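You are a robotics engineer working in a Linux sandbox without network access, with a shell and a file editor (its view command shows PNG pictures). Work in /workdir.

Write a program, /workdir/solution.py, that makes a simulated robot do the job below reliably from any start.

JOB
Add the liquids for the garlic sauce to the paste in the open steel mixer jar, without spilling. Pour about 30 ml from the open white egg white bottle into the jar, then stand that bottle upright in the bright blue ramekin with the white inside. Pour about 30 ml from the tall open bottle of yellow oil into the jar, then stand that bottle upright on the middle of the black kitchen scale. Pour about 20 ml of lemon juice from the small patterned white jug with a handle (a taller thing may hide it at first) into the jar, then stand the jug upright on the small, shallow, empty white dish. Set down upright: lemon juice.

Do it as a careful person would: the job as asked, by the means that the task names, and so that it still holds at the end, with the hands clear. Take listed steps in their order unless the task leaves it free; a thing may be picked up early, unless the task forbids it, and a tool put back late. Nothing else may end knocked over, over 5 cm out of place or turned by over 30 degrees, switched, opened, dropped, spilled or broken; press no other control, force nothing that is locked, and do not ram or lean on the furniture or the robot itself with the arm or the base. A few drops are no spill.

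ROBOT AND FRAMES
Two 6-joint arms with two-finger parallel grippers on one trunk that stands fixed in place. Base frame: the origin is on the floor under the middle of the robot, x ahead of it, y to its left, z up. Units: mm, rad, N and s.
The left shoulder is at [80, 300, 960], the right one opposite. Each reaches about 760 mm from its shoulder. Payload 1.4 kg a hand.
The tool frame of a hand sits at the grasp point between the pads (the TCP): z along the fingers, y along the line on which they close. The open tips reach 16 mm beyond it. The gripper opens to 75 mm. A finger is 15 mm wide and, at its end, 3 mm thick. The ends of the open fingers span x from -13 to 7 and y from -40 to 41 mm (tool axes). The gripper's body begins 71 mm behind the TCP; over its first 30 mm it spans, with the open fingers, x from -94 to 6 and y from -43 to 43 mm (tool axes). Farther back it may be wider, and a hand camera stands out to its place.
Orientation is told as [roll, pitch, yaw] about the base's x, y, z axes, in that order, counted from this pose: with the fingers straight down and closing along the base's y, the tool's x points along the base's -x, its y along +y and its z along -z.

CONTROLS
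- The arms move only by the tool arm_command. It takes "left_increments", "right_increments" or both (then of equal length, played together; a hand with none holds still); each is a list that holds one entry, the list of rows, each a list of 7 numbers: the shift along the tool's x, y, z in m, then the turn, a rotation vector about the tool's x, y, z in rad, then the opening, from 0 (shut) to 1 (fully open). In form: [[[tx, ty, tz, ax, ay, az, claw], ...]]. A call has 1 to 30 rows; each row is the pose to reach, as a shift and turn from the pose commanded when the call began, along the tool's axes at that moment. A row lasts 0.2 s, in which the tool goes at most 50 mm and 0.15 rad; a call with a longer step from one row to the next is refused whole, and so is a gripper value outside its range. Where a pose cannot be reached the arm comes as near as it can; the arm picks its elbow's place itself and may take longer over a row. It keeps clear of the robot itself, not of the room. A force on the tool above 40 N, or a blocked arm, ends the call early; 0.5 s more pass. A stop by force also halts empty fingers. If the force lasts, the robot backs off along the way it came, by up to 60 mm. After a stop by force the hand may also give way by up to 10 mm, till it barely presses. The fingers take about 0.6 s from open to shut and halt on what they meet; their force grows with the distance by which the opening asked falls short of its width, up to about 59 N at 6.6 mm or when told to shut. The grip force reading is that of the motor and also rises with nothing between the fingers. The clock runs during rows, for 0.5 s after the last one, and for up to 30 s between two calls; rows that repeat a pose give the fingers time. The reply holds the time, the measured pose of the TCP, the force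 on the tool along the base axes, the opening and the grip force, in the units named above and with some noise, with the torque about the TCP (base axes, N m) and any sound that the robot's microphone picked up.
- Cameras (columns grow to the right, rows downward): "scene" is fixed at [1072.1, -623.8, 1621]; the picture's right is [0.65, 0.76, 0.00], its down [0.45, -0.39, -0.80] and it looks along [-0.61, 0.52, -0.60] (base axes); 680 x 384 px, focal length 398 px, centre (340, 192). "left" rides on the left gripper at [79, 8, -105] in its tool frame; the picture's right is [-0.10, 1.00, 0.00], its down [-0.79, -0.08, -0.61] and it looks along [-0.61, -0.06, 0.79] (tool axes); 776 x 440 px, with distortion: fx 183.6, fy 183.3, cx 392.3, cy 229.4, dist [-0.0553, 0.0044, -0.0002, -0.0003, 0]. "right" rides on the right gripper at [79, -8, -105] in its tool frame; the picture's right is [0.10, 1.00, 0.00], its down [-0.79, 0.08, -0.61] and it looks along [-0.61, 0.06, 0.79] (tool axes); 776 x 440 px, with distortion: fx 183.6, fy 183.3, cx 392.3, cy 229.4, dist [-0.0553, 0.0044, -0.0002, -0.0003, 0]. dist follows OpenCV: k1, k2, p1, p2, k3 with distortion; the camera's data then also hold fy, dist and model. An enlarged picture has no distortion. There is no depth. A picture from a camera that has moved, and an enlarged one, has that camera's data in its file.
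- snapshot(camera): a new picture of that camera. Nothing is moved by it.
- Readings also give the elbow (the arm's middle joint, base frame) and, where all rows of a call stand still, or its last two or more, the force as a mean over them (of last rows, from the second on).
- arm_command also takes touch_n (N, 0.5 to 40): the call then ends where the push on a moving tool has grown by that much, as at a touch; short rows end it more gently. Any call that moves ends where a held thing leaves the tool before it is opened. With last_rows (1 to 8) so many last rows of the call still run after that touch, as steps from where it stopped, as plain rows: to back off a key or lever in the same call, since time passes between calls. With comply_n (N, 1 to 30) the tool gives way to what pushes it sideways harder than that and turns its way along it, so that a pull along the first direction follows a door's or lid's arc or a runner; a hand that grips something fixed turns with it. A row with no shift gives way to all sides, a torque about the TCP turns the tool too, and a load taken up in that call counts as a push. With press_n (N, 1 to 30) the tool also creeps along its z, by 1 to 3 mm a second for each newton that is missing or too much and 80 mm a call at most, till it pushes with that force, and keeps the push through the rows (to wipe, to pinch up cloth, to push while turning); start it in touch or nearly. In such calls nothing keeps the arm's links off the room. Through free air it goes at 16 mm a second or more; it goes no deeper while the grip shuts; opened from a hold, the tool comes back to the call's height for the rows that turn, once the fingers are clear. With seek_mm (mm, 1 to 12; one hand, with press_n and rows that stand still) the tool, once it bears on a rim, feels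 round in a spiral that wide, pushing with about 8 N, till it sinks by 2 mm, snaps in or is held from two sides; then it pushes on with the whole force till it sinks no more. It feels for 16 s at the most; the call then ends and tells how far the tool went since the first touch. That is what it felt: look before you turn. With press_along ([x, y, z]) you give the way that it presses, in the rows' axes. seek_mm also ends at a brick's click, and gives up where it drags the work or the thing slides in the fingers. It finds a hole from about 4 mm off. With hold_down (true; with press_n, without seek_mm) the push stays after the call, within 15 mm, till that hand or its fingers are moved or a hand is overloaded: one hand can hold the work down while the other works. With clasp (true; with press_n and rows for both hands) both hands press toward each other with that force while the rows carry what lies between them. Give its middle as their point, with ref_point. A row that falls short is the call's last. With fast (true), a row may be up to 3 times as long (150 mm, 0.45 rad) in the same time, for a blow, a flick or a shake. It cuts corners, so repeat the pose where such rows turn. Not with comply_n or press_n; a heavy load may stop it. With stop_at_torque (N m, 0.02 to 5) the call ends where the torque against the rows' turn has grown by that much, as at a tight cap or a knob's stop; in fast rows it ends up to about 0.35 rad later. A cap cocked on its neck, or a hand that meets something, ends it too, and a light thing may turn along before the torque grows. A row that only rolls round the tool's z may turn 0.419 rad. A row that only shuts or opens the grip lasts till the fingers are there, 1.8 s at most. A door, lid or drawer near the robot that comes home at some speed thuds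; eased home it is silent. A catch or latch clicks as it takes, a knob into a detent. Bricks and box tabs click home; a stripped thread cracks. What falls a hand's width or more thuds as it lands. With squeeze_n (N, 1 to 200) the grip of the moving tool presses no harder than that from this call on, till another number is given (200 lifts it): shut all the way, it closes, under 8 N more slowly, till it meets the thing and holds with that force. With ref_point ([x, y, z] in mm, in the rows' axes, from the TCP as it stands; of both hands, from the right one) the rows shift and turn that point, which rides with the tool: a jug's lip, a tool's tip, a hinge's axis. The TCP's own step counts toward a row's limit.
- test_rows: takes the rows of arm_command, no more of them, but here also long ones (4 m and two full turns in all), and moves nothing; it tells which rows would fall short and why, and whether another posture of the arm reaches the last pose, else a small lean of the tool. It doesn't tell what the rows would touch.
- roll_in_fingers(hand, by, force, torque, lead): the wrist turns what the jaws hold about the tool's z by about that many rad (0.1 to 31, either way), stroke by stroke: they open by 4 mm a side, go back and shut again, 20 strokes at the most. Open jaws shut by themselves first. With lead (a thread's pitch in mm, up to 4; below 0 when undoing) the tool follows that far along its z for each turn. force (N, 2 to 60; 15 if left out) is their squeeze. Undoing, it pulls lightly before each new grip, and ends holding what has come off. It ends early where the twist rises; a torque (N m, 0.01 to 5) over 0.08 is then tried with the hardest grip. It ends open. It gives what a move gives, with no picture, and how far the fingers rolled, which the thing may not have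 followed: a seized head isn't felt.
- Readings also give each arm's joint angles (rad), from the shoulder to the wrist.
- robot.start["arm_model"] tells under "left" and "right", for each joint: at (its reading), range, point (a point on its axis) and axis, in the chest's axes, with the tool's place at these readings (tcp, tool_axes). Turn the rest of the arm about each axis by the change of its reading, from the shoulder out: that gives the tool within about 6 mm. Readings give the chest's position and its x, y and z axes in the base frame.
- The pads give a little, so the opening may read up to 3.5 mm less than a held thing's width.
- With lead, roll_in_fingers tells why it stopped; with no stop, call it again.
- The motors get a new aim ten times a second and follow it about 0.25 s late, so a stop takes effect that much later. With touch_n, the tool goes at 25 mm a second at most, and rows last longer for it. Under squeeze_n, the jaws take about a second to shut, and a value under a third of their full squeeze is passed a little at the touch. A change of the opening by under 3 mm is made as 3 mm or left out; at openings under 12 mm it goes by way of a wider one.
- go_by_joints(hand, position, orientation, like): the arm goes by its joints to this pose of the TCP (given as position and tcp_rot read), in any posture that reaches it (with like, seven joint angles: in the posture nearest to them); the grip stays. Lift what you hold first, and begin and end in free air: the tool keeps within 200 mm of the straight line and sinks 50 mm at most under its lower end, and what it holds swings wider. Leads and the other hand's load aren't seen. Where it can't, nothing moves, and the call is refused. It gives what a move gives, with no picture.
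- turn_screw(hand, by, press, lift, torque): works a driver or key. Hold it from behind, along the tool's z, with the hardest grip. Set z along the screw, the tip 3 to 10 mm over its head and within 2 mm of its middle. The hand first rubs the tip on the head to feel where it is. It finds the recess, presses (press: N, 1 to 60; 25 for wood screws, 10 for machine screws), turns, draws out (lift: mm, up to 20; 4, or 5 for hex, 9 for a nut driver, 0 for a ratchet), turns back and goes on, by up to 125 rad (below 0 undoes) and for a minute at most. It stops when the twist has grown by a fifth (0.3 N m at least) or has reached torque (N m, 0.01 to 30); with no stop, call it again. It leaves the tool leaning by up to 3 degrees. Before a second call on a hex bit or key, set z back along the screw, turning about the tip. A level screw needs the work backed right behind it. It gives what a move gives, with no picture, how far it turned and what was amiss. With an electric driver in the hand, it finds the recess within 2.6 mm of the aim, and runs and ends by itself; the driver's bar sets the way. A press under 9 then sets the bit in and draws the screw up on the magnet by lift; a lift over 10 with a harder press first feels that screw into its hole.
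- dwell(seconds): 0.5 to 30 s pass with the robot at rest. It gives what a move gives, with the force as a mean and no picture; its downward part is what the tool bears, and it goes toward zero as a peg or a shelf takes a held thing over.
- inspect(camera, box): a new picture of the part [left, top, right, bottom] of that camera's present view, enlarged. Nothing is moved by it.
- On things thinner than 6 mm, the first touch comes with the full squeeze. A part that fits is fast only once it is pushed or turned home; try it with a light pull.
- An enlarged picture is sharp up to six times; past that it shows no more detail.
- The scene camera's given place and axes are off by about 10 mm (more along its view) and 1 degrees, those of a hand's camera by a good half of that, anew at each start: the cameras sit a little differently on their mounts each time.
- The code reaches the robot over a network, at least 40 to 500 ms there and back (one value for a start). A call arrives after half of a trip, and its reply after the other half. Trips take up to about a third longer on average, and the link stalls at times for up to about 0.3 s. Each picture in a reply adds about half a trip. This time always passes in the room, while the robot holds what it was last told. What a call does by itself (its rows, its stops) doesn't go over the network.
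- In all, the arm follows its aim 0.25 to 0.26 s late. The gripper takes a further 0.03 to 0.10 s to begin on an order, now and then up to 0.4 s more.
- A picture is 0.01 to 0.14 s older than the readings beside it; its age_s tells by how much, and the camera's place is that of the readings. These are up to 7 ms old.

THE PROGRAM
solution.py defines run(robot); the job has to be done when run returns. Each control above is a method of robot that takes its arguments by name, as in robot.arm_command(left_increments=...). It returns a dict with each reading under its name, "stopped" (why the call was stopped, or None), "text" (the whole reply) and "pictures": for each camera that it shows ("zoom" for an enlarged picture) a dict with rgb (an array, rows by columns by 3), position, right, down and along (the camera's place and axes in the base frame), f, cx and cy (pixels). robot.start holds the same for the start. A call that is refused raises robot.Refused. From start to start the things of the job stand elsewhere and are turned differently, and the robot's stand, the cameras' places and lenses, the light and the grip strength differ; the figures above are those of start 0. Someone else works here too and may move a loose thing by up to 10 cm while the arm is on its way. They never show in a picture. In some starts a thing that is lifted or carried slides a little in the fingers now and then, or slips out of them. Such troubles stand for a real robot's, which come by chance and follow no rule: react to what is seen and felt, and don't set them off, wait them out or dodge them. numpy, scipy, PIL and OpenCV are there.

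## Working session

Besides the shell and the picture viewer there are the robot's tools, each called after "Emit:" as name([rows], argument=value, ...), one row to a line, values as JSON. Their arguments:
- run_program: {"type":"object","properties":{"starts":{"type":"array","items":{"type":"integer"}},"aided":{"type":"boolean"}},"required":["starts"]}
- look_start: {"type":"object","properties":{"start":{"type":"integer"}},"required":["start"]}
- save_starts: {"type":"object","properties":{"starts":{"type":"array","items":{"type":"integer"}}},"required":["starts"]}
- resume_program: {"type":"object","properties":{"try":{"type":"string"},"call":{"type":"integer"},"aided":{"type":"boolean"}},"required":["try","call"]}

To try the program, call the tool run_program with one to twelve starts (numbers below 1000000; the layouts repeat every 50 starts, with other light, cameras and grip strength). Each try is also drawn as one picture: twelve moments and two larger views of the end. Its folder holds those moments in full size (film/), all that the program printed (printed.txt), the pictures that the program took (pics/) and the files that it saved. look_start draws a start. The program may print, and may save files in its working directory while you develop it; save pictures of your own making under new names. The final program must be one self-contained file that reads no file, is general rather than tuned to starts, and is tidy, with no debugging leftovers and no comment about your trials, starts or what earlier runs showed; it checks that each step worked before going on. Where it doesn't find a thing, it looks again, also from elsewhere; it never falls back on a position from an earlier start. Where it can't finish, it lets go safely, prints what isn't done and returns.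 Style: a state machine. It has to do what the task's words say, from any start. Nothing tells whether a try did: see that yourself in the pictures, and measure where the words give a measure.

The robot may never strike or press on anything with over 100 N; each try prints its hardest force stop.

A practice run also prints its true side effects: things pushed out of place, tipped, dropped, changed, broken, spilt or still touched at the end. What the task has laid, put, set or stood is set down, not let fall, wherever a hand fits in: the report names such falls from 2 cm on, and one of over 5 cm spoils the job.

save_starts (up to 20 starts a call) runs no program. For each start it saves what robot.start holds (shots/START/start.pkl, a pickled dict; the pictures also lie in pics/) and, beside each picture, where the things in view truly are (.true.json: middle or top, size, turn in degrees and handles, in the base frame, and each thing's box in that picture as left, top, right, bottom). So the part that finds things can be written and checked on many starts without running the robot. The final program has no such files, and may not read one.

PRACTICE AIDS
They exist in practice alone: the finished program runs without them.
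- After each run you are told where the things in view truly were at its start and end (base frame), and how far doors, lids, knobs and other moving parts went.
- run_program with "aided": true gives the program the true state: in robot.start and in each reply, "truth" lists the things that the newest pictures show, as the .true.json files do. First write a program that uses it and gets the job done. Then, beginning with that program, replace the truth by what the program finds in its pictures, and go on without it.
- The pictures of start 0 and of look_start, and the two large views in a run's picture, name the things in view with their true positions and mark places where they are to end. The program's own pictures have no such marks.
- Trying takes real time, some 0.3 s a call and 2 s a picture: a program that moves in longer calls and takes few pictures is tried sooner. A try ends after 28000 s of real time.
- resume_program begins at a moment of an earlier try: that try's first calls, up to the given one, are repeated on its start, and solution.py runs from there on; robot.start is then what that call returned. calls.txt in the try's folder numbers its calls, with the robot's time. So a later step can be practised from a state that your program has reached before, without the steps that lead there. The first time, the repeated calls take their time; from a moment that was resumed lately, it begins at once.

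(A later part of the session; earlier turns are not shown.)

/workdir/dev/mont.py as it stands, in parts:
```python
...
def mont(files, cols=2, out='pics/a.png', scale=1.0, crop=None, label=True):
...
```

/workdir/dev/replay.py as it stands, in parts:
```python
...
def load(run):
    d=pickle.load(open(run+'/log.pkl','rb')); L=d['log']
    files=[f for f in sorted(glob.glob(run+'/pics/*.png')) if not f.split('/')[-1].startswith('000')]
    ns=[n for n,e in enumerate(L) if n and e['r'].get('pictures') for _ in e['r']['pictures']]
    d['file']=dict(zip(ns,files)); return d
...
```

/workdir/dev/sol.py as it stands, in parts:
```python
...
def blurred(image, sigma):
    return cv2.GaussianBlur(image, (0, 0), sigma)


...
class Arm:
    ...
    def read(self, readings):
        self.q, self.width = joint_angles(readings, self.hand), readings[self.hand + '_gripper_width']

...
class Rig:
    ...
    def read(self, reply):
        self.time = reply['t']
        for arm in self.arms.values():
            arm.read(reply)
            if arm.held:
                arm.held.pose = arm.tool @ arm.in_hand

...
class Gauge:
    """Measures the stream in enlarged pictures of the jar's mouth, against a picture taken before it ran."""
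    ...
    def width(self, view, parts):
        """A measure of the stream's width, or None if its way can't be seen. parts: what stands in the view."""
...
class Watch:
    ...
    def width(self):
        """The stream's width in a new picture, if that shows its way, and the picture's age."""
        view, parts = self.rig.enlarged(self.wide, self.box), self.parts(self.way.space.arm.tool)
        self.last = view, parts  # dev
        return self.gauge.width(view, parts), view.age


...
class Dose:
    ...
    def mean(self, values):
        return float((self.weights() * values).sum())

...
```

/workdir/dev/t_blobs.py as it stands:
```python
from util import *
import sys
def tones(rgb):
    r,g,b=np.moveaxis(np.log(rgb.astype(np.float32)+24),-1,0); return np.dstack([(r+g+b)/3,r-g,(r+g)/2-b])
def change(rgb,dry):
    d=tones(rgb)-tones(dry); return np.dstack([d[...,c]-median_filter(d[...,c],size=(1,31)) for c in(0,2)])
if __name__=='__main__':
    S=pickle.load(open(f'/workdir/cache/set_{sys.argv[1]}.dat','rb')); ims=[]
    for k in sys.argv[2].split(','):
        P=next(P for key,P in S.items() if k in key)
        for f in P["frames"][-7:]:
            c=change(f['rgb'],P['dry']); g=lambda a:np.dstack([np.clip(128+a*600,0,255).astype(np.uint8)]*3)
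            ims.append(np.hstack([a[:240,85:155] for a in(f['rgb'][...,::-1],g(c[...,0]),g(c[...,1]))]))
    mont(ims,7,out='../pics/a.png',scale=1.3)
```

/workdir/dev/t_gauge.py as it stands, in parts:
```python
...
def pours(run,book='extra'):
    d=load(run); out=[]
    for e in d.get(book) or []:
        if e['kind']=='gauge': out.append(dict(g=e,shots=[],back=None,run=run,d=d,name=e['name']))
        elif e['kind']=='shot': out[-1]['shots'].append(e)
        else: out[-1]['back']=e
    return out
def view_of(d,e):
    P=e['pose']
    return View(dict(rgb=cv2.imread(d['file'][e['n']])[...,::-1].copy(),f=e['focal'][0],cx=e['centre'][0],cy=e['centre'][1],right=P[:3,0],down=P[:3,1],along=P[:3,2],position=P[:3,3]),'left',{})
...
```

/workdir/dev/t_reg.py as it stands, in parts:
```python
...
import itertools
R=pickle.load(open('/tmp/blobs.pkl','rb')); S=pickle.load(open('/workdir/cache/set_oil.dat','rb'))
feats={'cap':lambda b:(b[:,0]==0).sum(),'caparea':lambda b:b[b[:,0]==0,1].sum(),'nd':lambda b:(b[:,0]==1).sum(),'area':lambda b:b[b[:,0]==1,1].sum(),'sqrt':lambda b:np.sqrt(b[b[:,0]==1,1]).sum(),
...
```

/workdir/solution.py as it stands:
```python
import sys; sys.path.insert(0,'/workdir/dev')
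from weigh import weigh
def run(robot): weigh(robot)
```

View /workdir/pics/a.png

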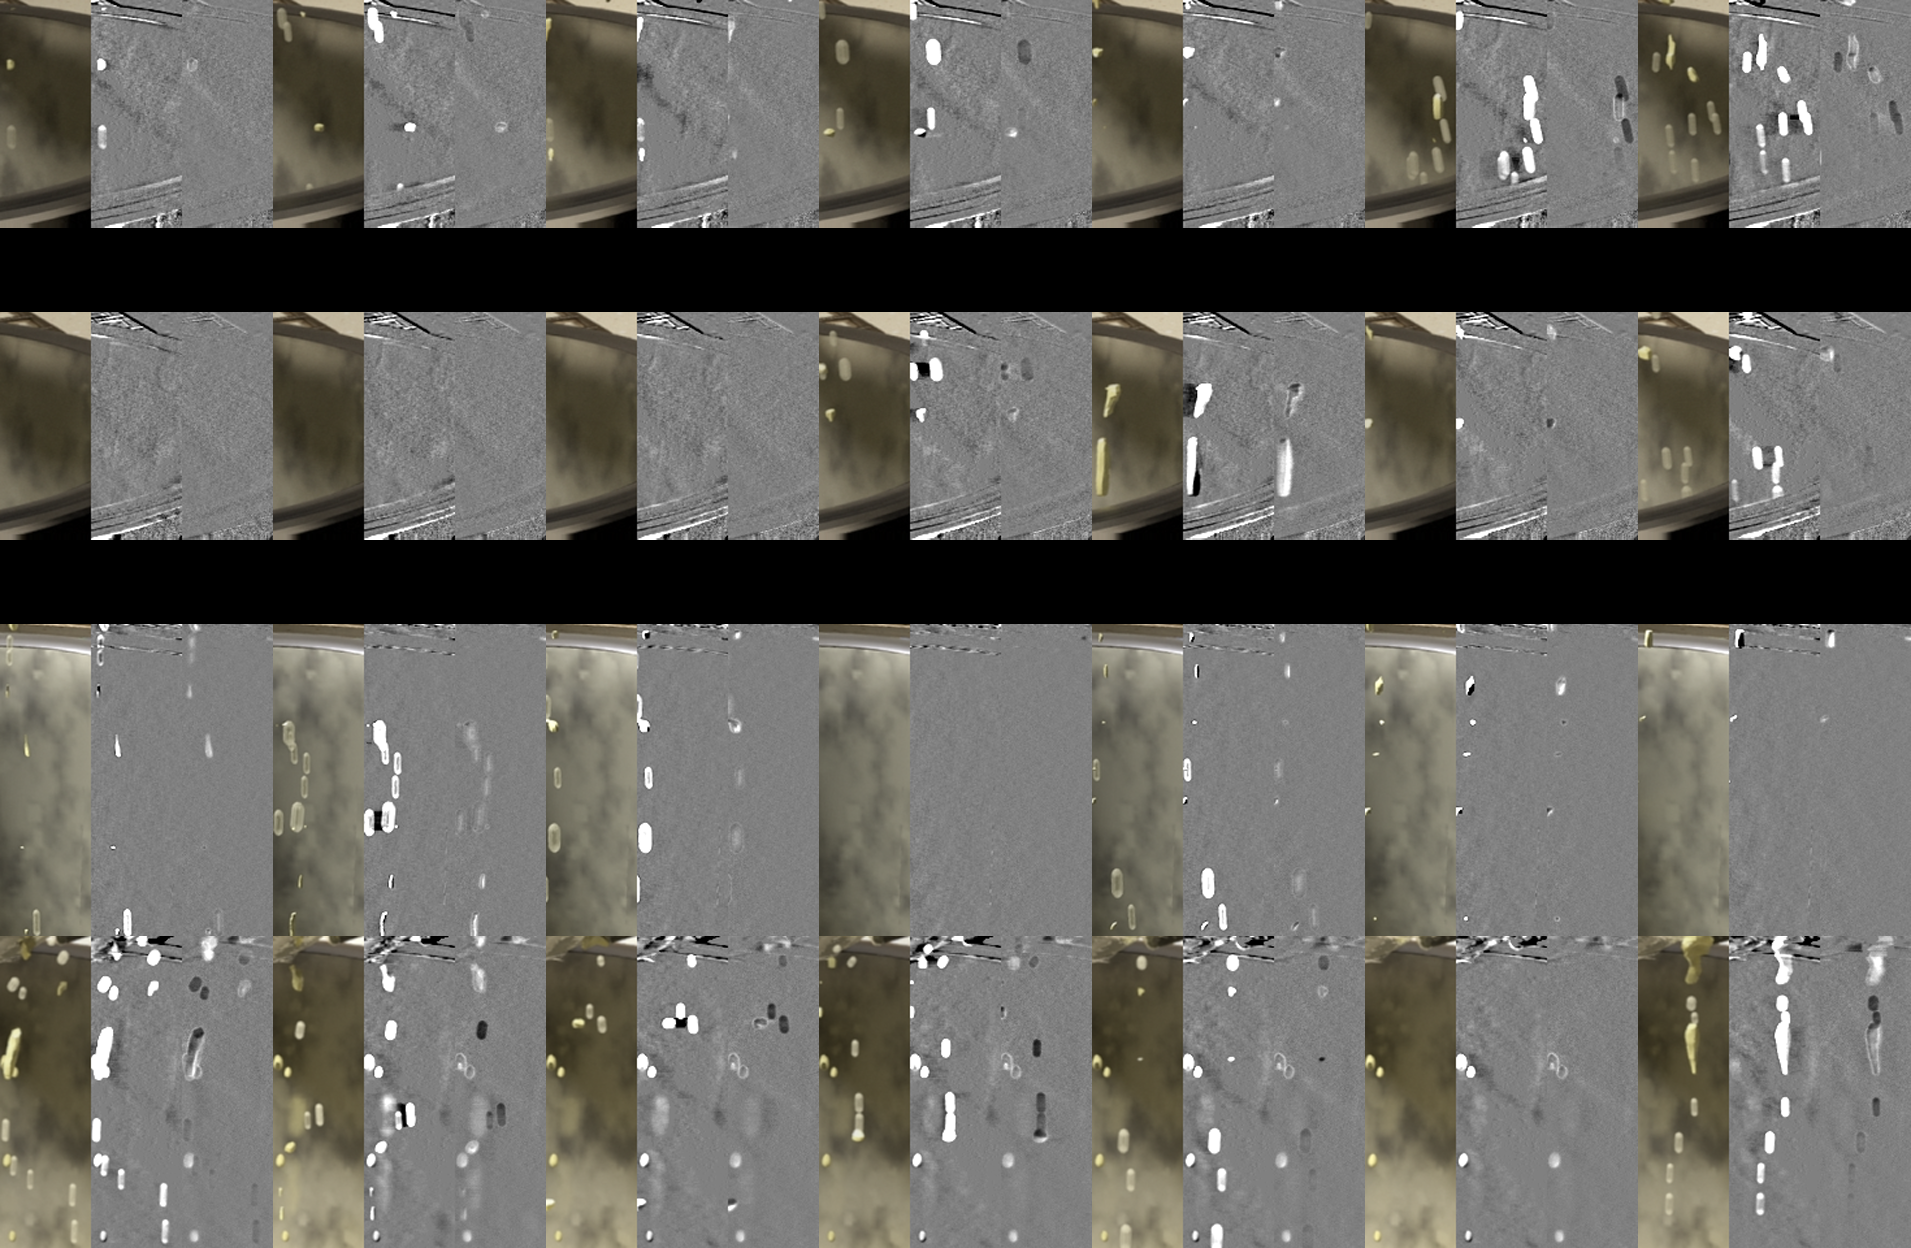

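```bash
cd /workdir/dev; sed -n 1,60p ../src/30_vision.py; python3 - <<'E'
from t_gauge import *
import cProfile,pstats,time
p=pours('../runs/030_start65')[0]
g=Gauge(view_of(p['d'],p['g']),p['g']['jar'],p['g']['lip'],.45)
vs=[view_of(p['d'],e) for e in p['shots'][-10:]]
t=time.process_time()
pr=cProfile.Profile(); pr.enable()
for v,e in zip(vs,p['shots'][-10:]): g.width(v,e['parts'])
pr.disable(); print((time.process_time()-t)/10)
pstats.Stats(pr).sort_stats('cumtime').print_stats(14)
t=time.process_time(); [view_of(p['d'],e) for e in p['shots'][-10:]]; print((time.process_time()-t)/10)
E
```

```text
# ---------------------------------------------------------------- pictures

def remap(image, uv):
    flat = uv.reshape(len(uv), -1, 2).astype(np.float32)
    values = cv2.remap(image, flat, None, cv2.INTER_LINEAR, borderMode=cv2.BORDER_REPLICATE)
    return values.reshape(uv.shape[:-1] + image.shape[2:])


def blurred(image, sigma):
    return cv2.GaussianBlur(image, (0, 0), sigma)


class View:
    """A picture with the pose of its camera, as told and as corrected, and each arm's joint angles and opening."""

    def __init__(self, picture, camera, postures):
        self.camera, self.postures, self.rgb = camera, postures, np.asarray(picture['rgb'])
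        self.level, self.fingers, self.age = None, None, picture.get('age_s', 0.0)
        self.focal = np.array([picture['f'], picture.get('fy') or picture['f']], float)
        self.centre = np.array([picture['cx'], picture['cy']], float)
        self.dist = picture.get('dist')
        axes = np.array([picture['right'], picture['down'], picture['along']]).T
        self.pose = self.told = pose(turn(turn_of(axes)), picture['position'])
        self.size = np.array(self.rgb.shape[1::-1])
        red, green, blue = np.moveaxis(np.log(self.rgb.astype(np.float32) + 24), -1, 0)
        self.tones = np.dstack([(red + green + blue) / 3, red - green, (red + green) / 2 - blue])
        self.kept = {}
        self.screen([])

    @property
    def eye(self):
        return self.pose[:3, 3]

    def distortion(self, x, y):
        k1, k2, p1, p2, k3 = self.dist
        r2 = x * x + y * y
        gain = r2 * (k1 + r2 * (k2 + r2 * k3))
        return np.stack([x * gain + 2 * p1 * x * y + p2 * (r2 + 2 * x * x),
                         y * gain + 2 * p2 * x * y + p1 * (r2 + 2 * y * y)], -1)

    def pixels_of_local(self, local):
        xy = np.clip(local[..., :2] / np.maximum(local[..., 2:], 1.0), -6, 6)
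        if self.dist is not None:
            xy = xy + self.distortion(xy[..., 0], xy[..., 1])
        return self.centre + self.focal * xy

    def pixels(self, points):
        return self.pixels_of_local((points - self.eye) @ self.pose[:3, :3])

    def rays(self, uv):
        """Unit rays through pixels, in the camera's axes."""
        xy = seen = (uv - self.centre) / self.focal
        for _ in range(0 if self.dist is None else 20):
            xy = seen - self.distortion(xy[..., 0], xy[..., 1])
        return unit(np.concatenate([xy, np.ones_like(xy[..., :1])], -1))

    def pixels_per_mm(self, point):
        across = np.linalg.svd((point - self.eye)[None])[2][1:]
        return max(0.1, np.linalg.norm(self.pixels(point + across) - self.pixels(point), axis=1).mean())

0.05242464589999999
         12311 function calls in 0.522 seconds

   Ordered by: cumulative time
   List reduced from 136 to 14 due to restriction <14>

   ncalls  tottime  percall  cumtime  percall filename:lineno(function)
       10    0.001    0.000    0.522    0.052 /workdir/dev/sol.py:1428(width)
       10    0.065    0.007    0.256    0.026 /workdir/dev/sol.py:1392(aligned)
       10    0.006    0.001    0.255    0.025 /workdir/dev/sol.py:1411(wet)
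       10    0.001    0.000    0.224    0.022 /workdir/dev/sol.py:1355(thin)
       10    0.222    0.022    0.222    0.022 {built-in method scipy.ndimage._nd_image.rank_filter}
      110    0.001    0.000    0.102    0.001 /workdir/dev/sol.py:344(remap)
      110    0.093    0.001    0.093    0.001 {remap}
       10    0.033    0.003    0.033    0.003 {matchTemplate}
       70    0.003    0.000    0.030    0.000 /workdir/dev/sol.py:1394(detail)


0.01987405499999999
```

```bash
cd /workdir; grep STATE runs/030_start65/notes.txt | head -40 | tr '\n' ';'; echo; for r in runs/030_*; do echo $r $(cat $r/printed.txt | head -c 150); ls -l --time-style=+%H:%M $r/w*.png $r/solution.py | awk '{printf "%s ", $6}'; echo; done; cat runs/030_start65/solution.py; cat dev/weigh.py; grep "cmd" runs/030_start65/notes.txt | head -34
```

```text
  0 STATE survey 0.00; 20 STATE choose 17.10; 20 STATE approach 17.10; 30 STATE reach_in 51.60; 39 STATE close 59.00; 41 STATE lift 60.50; 43 STATE choose 63.10; 43 STATE carry_to_goal 63.10; 59 STATE set_down 77.10; 69 STATE release 85.50; 75 STATE choose 90.50; 75 STATE approach 90.50; 84 STATE reach_in 98.20; 90 STATE close 103.20; 92 STATE lift 104.90; 94 STATE choose 107.90; 94 STATE carry_to_jar 107.90;106 STATE tip_over 121.10;111 STATE pour 125.80;175 STATE tip_back 161.00;178 STATE choose 168.60;178 STATE carry_to_goal 168.60;198 STATE set_down 184.90;208 STATE release 192.40;214 STATE choose 197.40;214 STATE approach 197.40;223 STATE reach_in 205.10;229 STATE close 210.20;231 STATE lift 211.90;233 STATE recover 214.90;234 STATE put_back 214.90;245 STATE choose 227.40;245 STATE approach 227.40;254 STATE reach_in 235.30;263 STATE close 243.00;265 STATE lift 244.60;267 STATE choose 247.30;267 STATE carry_to_goal 247.30;278 STATE set_down 258.00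;286 STATE release 265.70;
runs/030_start200 sim 384.9 real 2611 MB 384 poured {'egg': 0, 'oil': 0, 'jug': 0} left [] [('est', [('egg', 0.0), ('egg', 29.8), ('egg', 29.5)])]
15:51 15:56 16:15 16:34 
runs/030_start201 sim 440.8 real 2788 MB 383 poured {'egg': 0, 'oil': 0, 'jug': 0} left [] ['87 lift: stopped in row 10 (right hand): the held thing left the tool; the
15:50 15:56 16:17 16:36 
runs/030_start24 sim 326.5 real 3313 MB 422 poured {'egg': 30, 'oil': 29, 'jug': 20} left [] []
15:51 
runs/030_start250 sim 338.3 real 2745 MB 384 poured {'egg': 0, 'oil': 0, 'jug': 0} left [] [('est', [('egg', 0.0), ('egg', 29.6), ('egg', 29.7)])]
15:50 15:55 16:15 16:35 
runs/030_start26 sim 332.4 real 2998 MB 391 poured {'egg': 30, 'oil': 30, 'jug': 20} left [] []
15:51 
runs/030_start56 sim 470.6 real 3576 MB 777 poured {'egg': 0, 'oil': 0, 'jug': 0} left [] ['43 close: the oil is not where it was', ('est', [('oil', 0.0), ('oil', 29.5
15:50 15:57 16:20 16:34 16:49 
runs/030_start65 sim 417.2 real 3301 MB 391 poured {'egg': 0, 'oil': 0, 'jug': 0} left [] ['233 lift: the oil bottle has slid in the fingers', '405 pour: the jar no lo
15:51 15:56 16:18 16:33 16:46 
runs/030_start67 sim 484.0 real 3690 MB 410 poured {'egg': 0, 'oil': 0, 'jug': 0} left [] [('est', [('oil', 0.0), ('oil', 29.4), ('jug', 0.0), ('jug', 20.0)])]
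15:50 15:56 16:21 16:35 16:51 
import sys; sys.path.insert(0,'/workdir/dev')
from script import *
S='scale'
both=[('oil',S,0),('oil',S,1),('oil','dish',0),('jug',S,0),('jug',S,1)]
egg=[('egg',S,0),('egg',S,1),('egg',S,1)]
Script.steps={200:egg,201:egg,250:egg,65:both,67:both,56:both}.get(START)
def run(robot): main(robot,Script if Script.steps else Traced)
"""Weigh the three vessels at the start of a start, or (resumed) at the end of a try."""
from expt import *
import re,glob
class Weigh(Traced):
    steps=[]; earlier=None
    def add_spot(self,name,xy):
        t=Thing('dish'); t.name=name; t.pose=standing([xy[0],xy[1],0]); t.parts=lambda:[apply(t.pose,circle(8,0))]; self.things[name]=t; SEATS[name]=(0,0,0)
    def sight(self,thing,*a,**k):
        return None if thing.name.startswith('spot') else super().sight(thing,*a,**k)
    def look_over(self): pass
    def is_seated(self,view): self.sight(self.thing,view,IN_FINGERS); return True
    def middle_spot(self):
        edge=self.things['scale'].pose[0,3]-115; pts=cKDTree(np.vstack([p for t in self.world.others() if t.name!='egg' for p in t.parts()])[:,:2])
        C=np.array([(x,y) for x in np.arange(edge+25,edge+110,10) for y in np.arange(40,170,10)])
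        return C[np.argmax(np.minimum(pts.query(C)[0],95)-0.15*C[:,1])]
    def next_step(self):
        self.errands={k:[] for k in VESSELS}
        if not self.steps: return None
        k,goal=self.steps.pop(0); VESSELS[k].goal=goal; self.errands[k]=['place']
        return self.choose
    def survey(self):
        if self.earlier is None:
            n=super().survey()
            if n!=self.choose:
                for k,t in self.things.items():
                    if t.pose is None: t.pose=true_pose(self.L.truth,k)
            pickle.dump(dict(errors=self.world.calibration.errors,poses={k:t.pose for k,t in self.things.items()},truth=dict(self.L.truth)),open(f'/workdir/cache/w_{self.number}.dat','wb'))
            self.add_spot('spot',self.middle_spot())
            self.steps=[('egg','spot'),('egg','scale'),('egg','spot'),('oil','scale'),('oil','dish'),('jug','scale')]
        else:
            A=self.earlier; self.world.calibration.errors=A['errors']; self.first_view.pose=self.world.calibration.camera(self.first_view)
            off=A['poses']['jar'][:3,3]-true_pose(A['truth'],'jar')[:3,3]
            for k,t in self.things.items(): t.pose=shift(off)@true_pose({**A['truth'],**self.L.truth},k)
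            for arm in self.rig.arms.values(): self.rig.stay(arm)
            self.add_spot('spot',self.middle_spot()); self.add_spot('spot_oil',A['poses']['oil'][:2,3]); 
            self.arm=self.rig.arms['right']; read_scale(self,'w_oil')
            self.add_spot('spot_jug',A['poses']['jug'][:2,3])
            self.steps=[('oil','spot_jug'),('jug','scale'),('jug','dish'),('egg','spot'),('egg','scale')]
        return self.next_step()
    def release(self):
        n=super().release()
        if self.goal.name=='scale': read_scale(self,'w_'+self.thing.name)
        return self.next_step()
class Resumed:
    def __init__(s,robot):
        s.robot=robot; s.Refused=robot.Refused; P={c:robot.snapshot(camera=c) for c in('scene','left','right')}
        s.start=dict(robot.start,pictures={c:p['pictures'][c] for c,p in P.items()},truth=[t for p in P.values() for t in p.get('truth') or []])
    def __getattr__(s,n): return getattr(s.robot,n)
def weigh(robot):
    Weigh.number=int(re.search(r'start(\d+)',os.getcwd()).group(1))
    if robot.start['t']>5:
        Weigh.earlier=pickle.load(open(f'/workdir/cache/w_{Weigh.number}.dat','rb')); robot=Resumed(robot)
    main(robot,Weigh)
113    t 127.70 cmd 68.00 tilt 68.24 flow 0.00 model 0.00 poured 0.00 fill 264.73 rows 207
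115    t 129.50 cmd 71.00 tilt 70.96 flow 0.00 model 0.00 poured 0.00 fill 264.73 rows 207
117    t 131.20 cmd 74.00 tilt 73.77 flow 0.00 model 0.00 poured 0.00 fill 264.61 rows 207
119    t 133.00 cmd 77.00 tilt 76.81 flow 0.00 model 0.00 poured 0.00 fill 264.13 rows 207
121    t 134.70 cmd 80.00 tilt 79.78 flow 0.00 model 0.00 poured 0.00 fill 262.34 rows 207
123    t 136.10 cmd 81.47 tilt 81.25 flow 0.00 model 0.00 poured 0.00 fill 258.88 rows 207
125    t 137.00 cmd 82.36 tilt 82.41 flow 0.00 model 0.01 poured 0.00 fill 254.72 rows 207
127    t 138.10 cmd 82.86 tilt 82.90 flow 0.00 model 0.01 poured 0.00 fill 249.57 rows 207
129    t 139.10 cmd 83.50 tilt 83.69 flow 0.00 model 0.01 poured 0.00 fill 242.65 rows 207
131    t 140.00 cmd 84.02 tilt 84.11 flow 0.00 model 0.01 poured 0.00 fill 237.95 rows 207
133    t 141.00 cmd 84.54 tilt 84.80 flow 0.00 model 0.02 poured 0.00 fill 227.80 rows 207
135    t 142.10 cmd 85.02 tilt 85.13 flow 0.00 model 0.01 poured 0.00 fill 221.97 rows 207
137    t 143.00 cmd 85.53 tilt 85.72 flow 0.00 model 0.02 poured 0.00 fill 214.44 rows 207
139    t 144.00 cmd 85.86 tilt 86.05 flow 0.00 model 0.02 poured 0.01 fill 205.75 rows 207
141    t 144.90 cmd 86.30 tilt 86.38 flow 0.23 model 1.02 poured 0.33 fill 243.78 rows 207
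143    t 145.90 cmd 86.30 tilt 86.38 flow 0.05 model 0.93 poured 1.26 fill 242.55 rows 207
145    t 146.90 cmd 86.36 tilt 86.32 flow 0.07 model 0.46 poured 1.85 fill 241.87 rows 207
147    t 147.80 cmd 86.65 tilt 86.77 flow 0.00 model 1.70 poured 2.38 fill 241.77 rows 207
149    t 148.80 cmd 86.65 tilt 86.77 flow 0.21 model 1.74 poured 4.34 fill 241.81 rows 207
151    t 149.70 cmd 86.65 tilt 86.77 flow 0.17 model 1.51 poured 5.75 fill 241.80 rows 207
153    t 150.70 cmd 86.70 tilt 86.80 flow 0.00 model 1.40 poured 7.15 fill 241.70 rows 207
155    t 151.60 cmd 86.79 tilt 86.80 flow 0.17 model 1.23 poured 8.25 fill 241.71 rows 207
157    t 152.50 cmd 86.93 tilt 87.31 flow 0.07 model 2.61 poured 9.63 fill 241.86 rows 207
159    t 153.50 cmd 86.93 tilt 87.31 flow 0.23 model 2.52 poured 12.50 fill 241.91 rows 207
161    t 154.40 cmd 86.93 tilt 87.31 flow 0.26 model 2.22 poured 14.49 fill 241.91 rows 207
163    t 155.40 cmd 86.93 tilt 87.31 flow 0.35 model 1.91 poured 16.55 fill 241.83 rows 207
165    t 156.30 cmd 86.93 tilt 87.28 flow 0.28 model 1.58 poured 18.01 fill 241.77 rows 207
167    t 157.20 cmd 87.02 tilt 87.28 flow 0.47 model 1.36 poured 19.20 fill 241.64 rows 207
169    t 158.20 cmd 87.16 tilt 87.31 flow 0.26 model 1.27 poured 20.49 fill 241.57 rows 207
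171    t 159.10 cmd 87.33 tilt 87.31 flow 0.34 model 1.12 poured 21.39 fill 241.46 rows 207
173    t 160.10 cmd 87.55 tilt 87.93 flow 0.28 model 3.23 poured 23.00 fill 241.57 rows 207
175    t 161.00 cmd 87.55 tilt 87.93 flow 0.29 model 2.85 poured 25.63 fill 241.62 rows 207
375    t 358.20 cmd 52.85 tilt 52.78 flow 0.00 model 0.01 poured 0.01 fill 58.75 rows 110
377    t 359.90 cmd 55.85 tilt 55.97 flow 0.00 model 0.01 poured 0.00 fill 57.56 rows 110ls: cannot access 'runs/030_start24/w*.png': No such file or directory
ls: cannot access 'runs/030_start26/w*.png': No such file or directory
```

```bash
cd /workdir; for r in runs/027_* runs/029_* runs/031_* runs/032_*; do echo -n "$r "; ls -l --time-style=+%H:%M $r/solution.py $r/printed.txt | awk '{printf "%s ", $6}'; ls -l --time-style=+%H:%M $r/pics | sed -n 8p | awk '{printf "%s ", $6}'; head -c 40 $r/printed.txt | tr '\n' ' '; echo; done; free -m; nproc
```

```text
runs/027_start14 14:53 13:32 00:00 sim 370.0 real 4835 MB 388 poured {'egg'
runs/027_start15 14:52 13:32 00:00 sim 362.9 real 4821 MB 389 poured {'egg'
runs/027_start16 14:38 13:33 00:00 sim 353.8 real 3918 MB 428 poured {'egg'
runs/027_start17 14:51 13:33 00:00 sim 324.9 real 4690 MB 387 poured {'egg'
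runs/027_start18 14:54 13:33 00:00 sim 399.5 real 4868 MB 392 poured {'egg'
runs/027_start20 14:50 13:32 00:00 sim 346.3 real 4693 MB 446 poured {'egg'
runs/027_start21 14:55 13:33 00:00 sim 429.2 real 4949 MB 398 poured {'egg'
runs/027_start4 14:47 13:32 00:00 sim 345.9 real 4499 MB 459 poured {'egg'
runs/029_start23 15:25 15:13 00:00 sim 240.0 real 714 MB 472 poured {'egg':
runs/029_start26 15:45 15:13 00:00 sim 400.5 real 1890 MB 655 poured {'egg'
runs/029_start27 15:27 15:13 00:00 sim 320.9 real 823 MB 469 poured {'egg':
runs/029_start29 15:26 15:13 00:00 sim 276.1 real 765 MB 460 poured {'egg':
runs/031_start30 17:40 17:01 00:00 All three liquids are poured and their v
runs/031_start31 17:40 17:01 00:00 All three liquids are poured and their v
runs/031_start32 17:39 17:01 00:00 All three liquids are poured and their v
runs/031_start33 17:39 17:01 00:00 release: the lemon juice jug does not st
runs/032_start30 18:04 17:46 00:00 sim 335.5 real 1112 MB 385 poured {'egg'
runs/032_start31 18:06 17:46 00:00 sim 376.7 real 1204 MB 385 poured {'egg'
runs/032_start32 18:05 17:46 00:00 sim 354.3 real 1159 MB 379 poured {'egg'
runs/032_start33 18:03 17:46 00:00 sim 307.7 real 1028 MB 381 poured {'egg'
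               total        used        free      shared  buff/cache   available
Mem:            3984         389        3006          13         836        3595
Swap:              0           0           0
2
```

```bash
cd /workdir/dev; cat ed.py
cat > t_m.py <<'E'
"""candidate oil measures on the cached windows"""
from t_blobs import *
from scipy.optimize import nnls
S=pickle.load(open('/workdir/cache/set_oil.dat','rb'))
def oily(c,clear):
    light,yellow=blurred(c,0.7).transpose(2,0,1)
    grain=np.median(np.abs(yellow[clear])); 
    clue=(yellow-0.5*np.minimum(light,0)>max(0.07,10*grain+3*np.median(np.abs(light[clear]))))&(yellow>4.5*grain)
    wet=(yellow>0.45*cv2.dilate(yellow,np.ones((9,9),np.uint8)))&(cv2.dilate(clue.astype(np.uint8),np.ones((5,5),np.uint8))>0)&clear
    return wet,light,yellow
if __name__=='__main__':
    import matplotlib; matplotlib.use('Agg'); import matplotlib.pyplot as plt
    fig,ax=plt.subplots(3,5,figsize=(20,11))
    for a,(k,P) in zip(ax.ravel(),S.items()):
        pts=[]
        for f in P['frames']:
            wet,L,Y=oily(change(f['rgb'],P['dry']),f['clear']); pts.append(np.c_[L[wet],Y[wet]])
        pts=np.vstack(pts); a.plot(*pts.T,'.',ms=1); a.set_xlim(-.7,.6); a.set_ylim(0,.8); a.set_title(k+' bg %.0f'%P['dry'][f['clear']].mean()); a.grid()
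    plt.tight_layout(); plt.savefig('../pics/a.png',dpi=80)
E
python3 t_m.py
```

```text
def sub(f,a,b,n=1):
    p='/workdir/src/'+f; s=open(p).read(); assert s.count(a)>=1,(f,a[:50]); assert n==0 or s.count(a)==n,(f,a[:50],s.count(a)); open(p,'w').write(s.replace(a,b))
def span(f,a,b,new):
    p='/workdir/src/'+f; s=open(p).read(); i=s.index(a); j=s.index(b,i) if b else len(s); open(p,'w').write(s[:i]+new+s[j:])Traceback (most recent call last):
  File "/workdir/dev/t_m.py", line 12, in <module>
    import matplotlib; matplotlib.use('Agg'); import matplotlib.pyplot as plt
    ^^^^^^^^^^^^^^^^^
ModuleNotFoundError: No module named 'matplotlib'
```

View /workdir/pics/a.png

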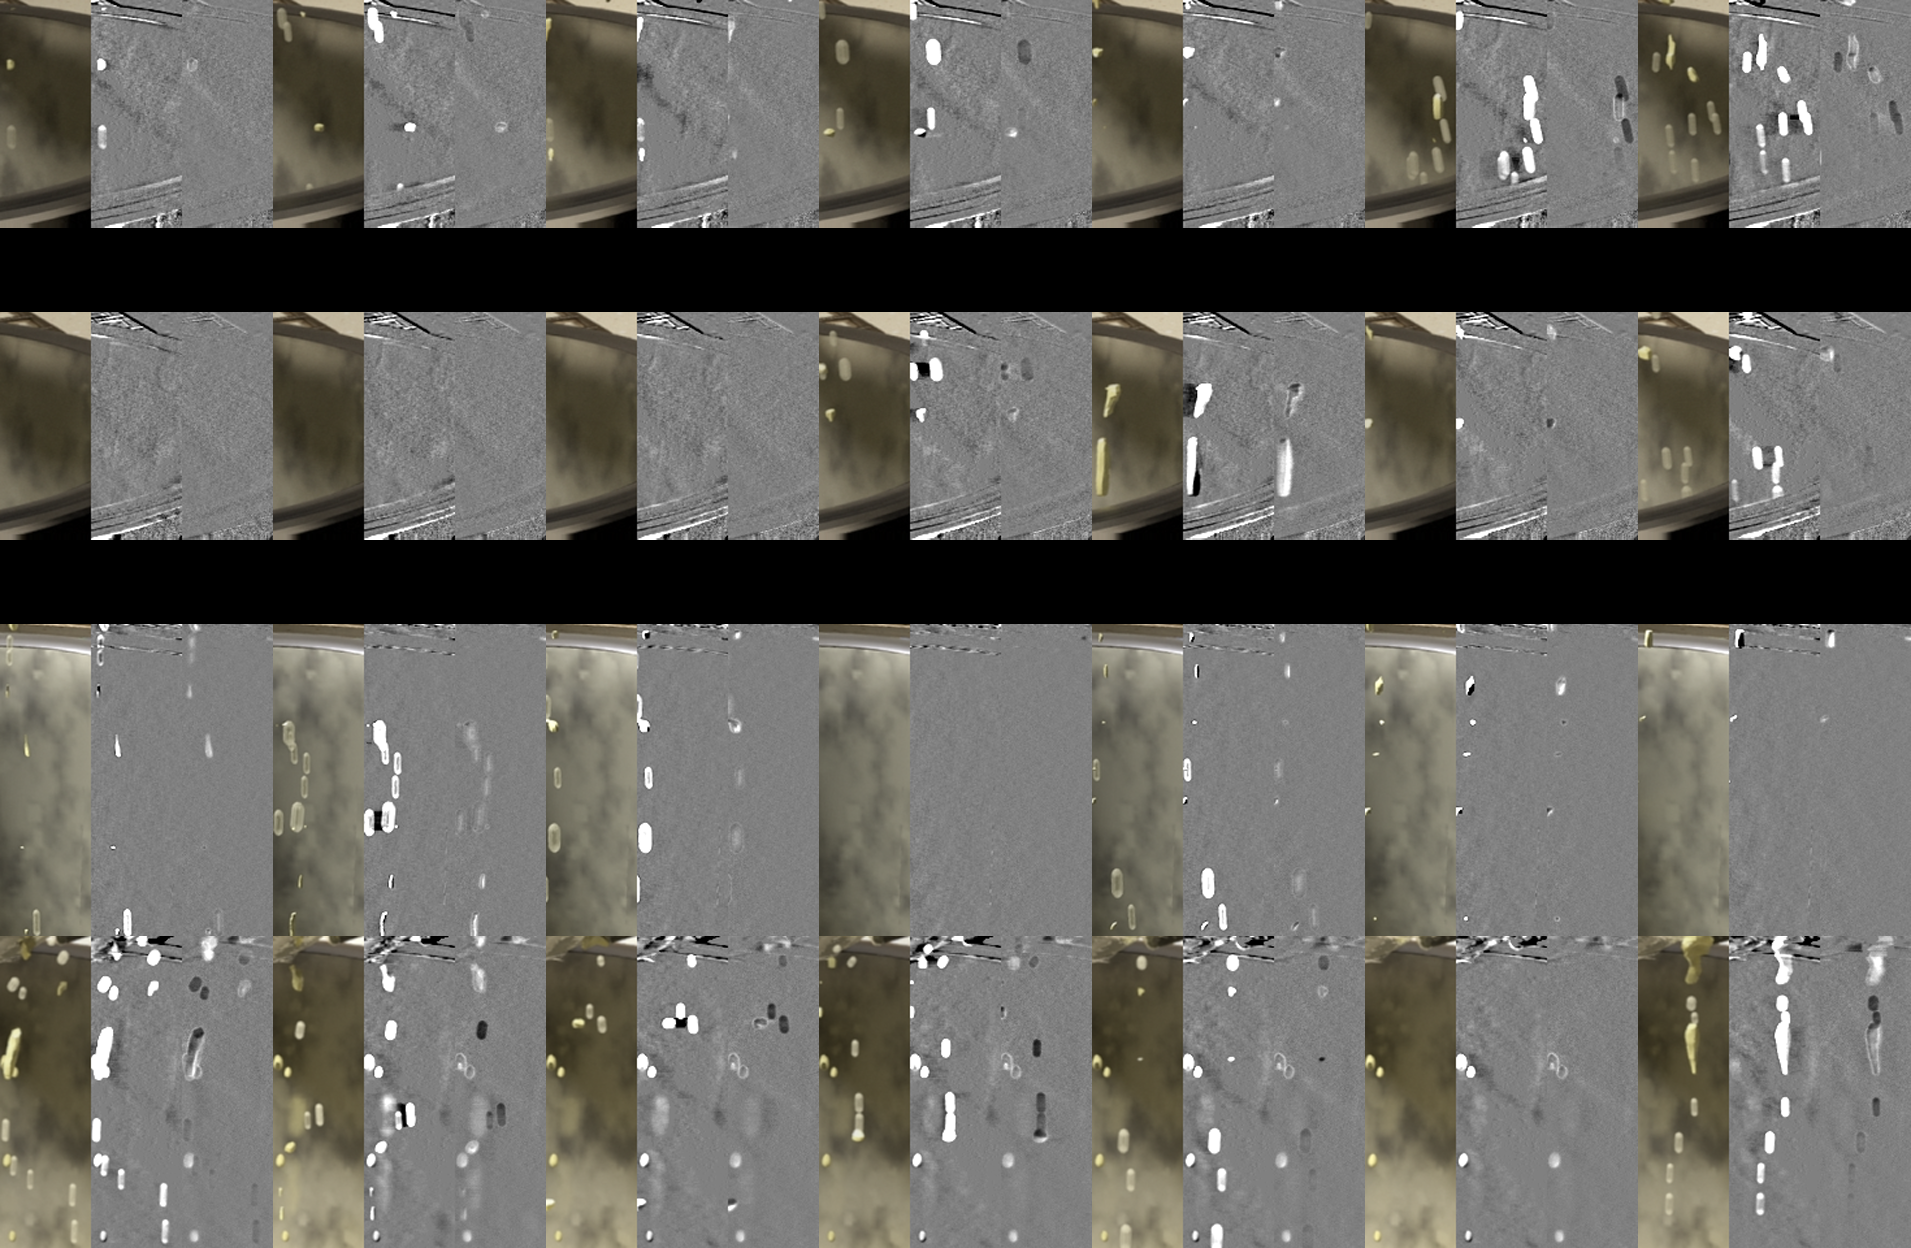

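```bash
cd /workdir/dev; python3 - <<'E'
s=open('t_m.py').read(); i=s.index("if __name__")
open('t_m.py','w').write(s[:i]+'''if __name__=='__main__':
    ims=[]
    for k,P in S.items():
        pts=[]
        for f in P['frames']:
            wet,L,Y=oily(change(f['rgb'],P['dry']),f['clear']); pts.append(np.c_[L[wet],Y[wet]])
        pts=np.vstack(pts); im=np.full((220,330,3),255,np.uint8)
        for x in np.arange(-.6,.61,.2): im[:,int((x+.7)*250)]=(0,0,255) if abs(x)<.01 else 200
        for y in np.arange(0,.81,.2): im[int(215-y*250)]=200
        im[np.clip(215-pts[:,1]*250,0,219).astype(int),np.clip((pts[:,0]+.7)*250,0,329).astype(int)]=0
        cv2.putText(im,k+' bg %.0f'%P['dry'][f['clear']].mean(),(3,12),0,.45,(255,0,0),1); ims.append(im)
    mont(ims,5,out='../pics/a.png')
''')
E
python3 t_m.py
```

```text
(no output)
```

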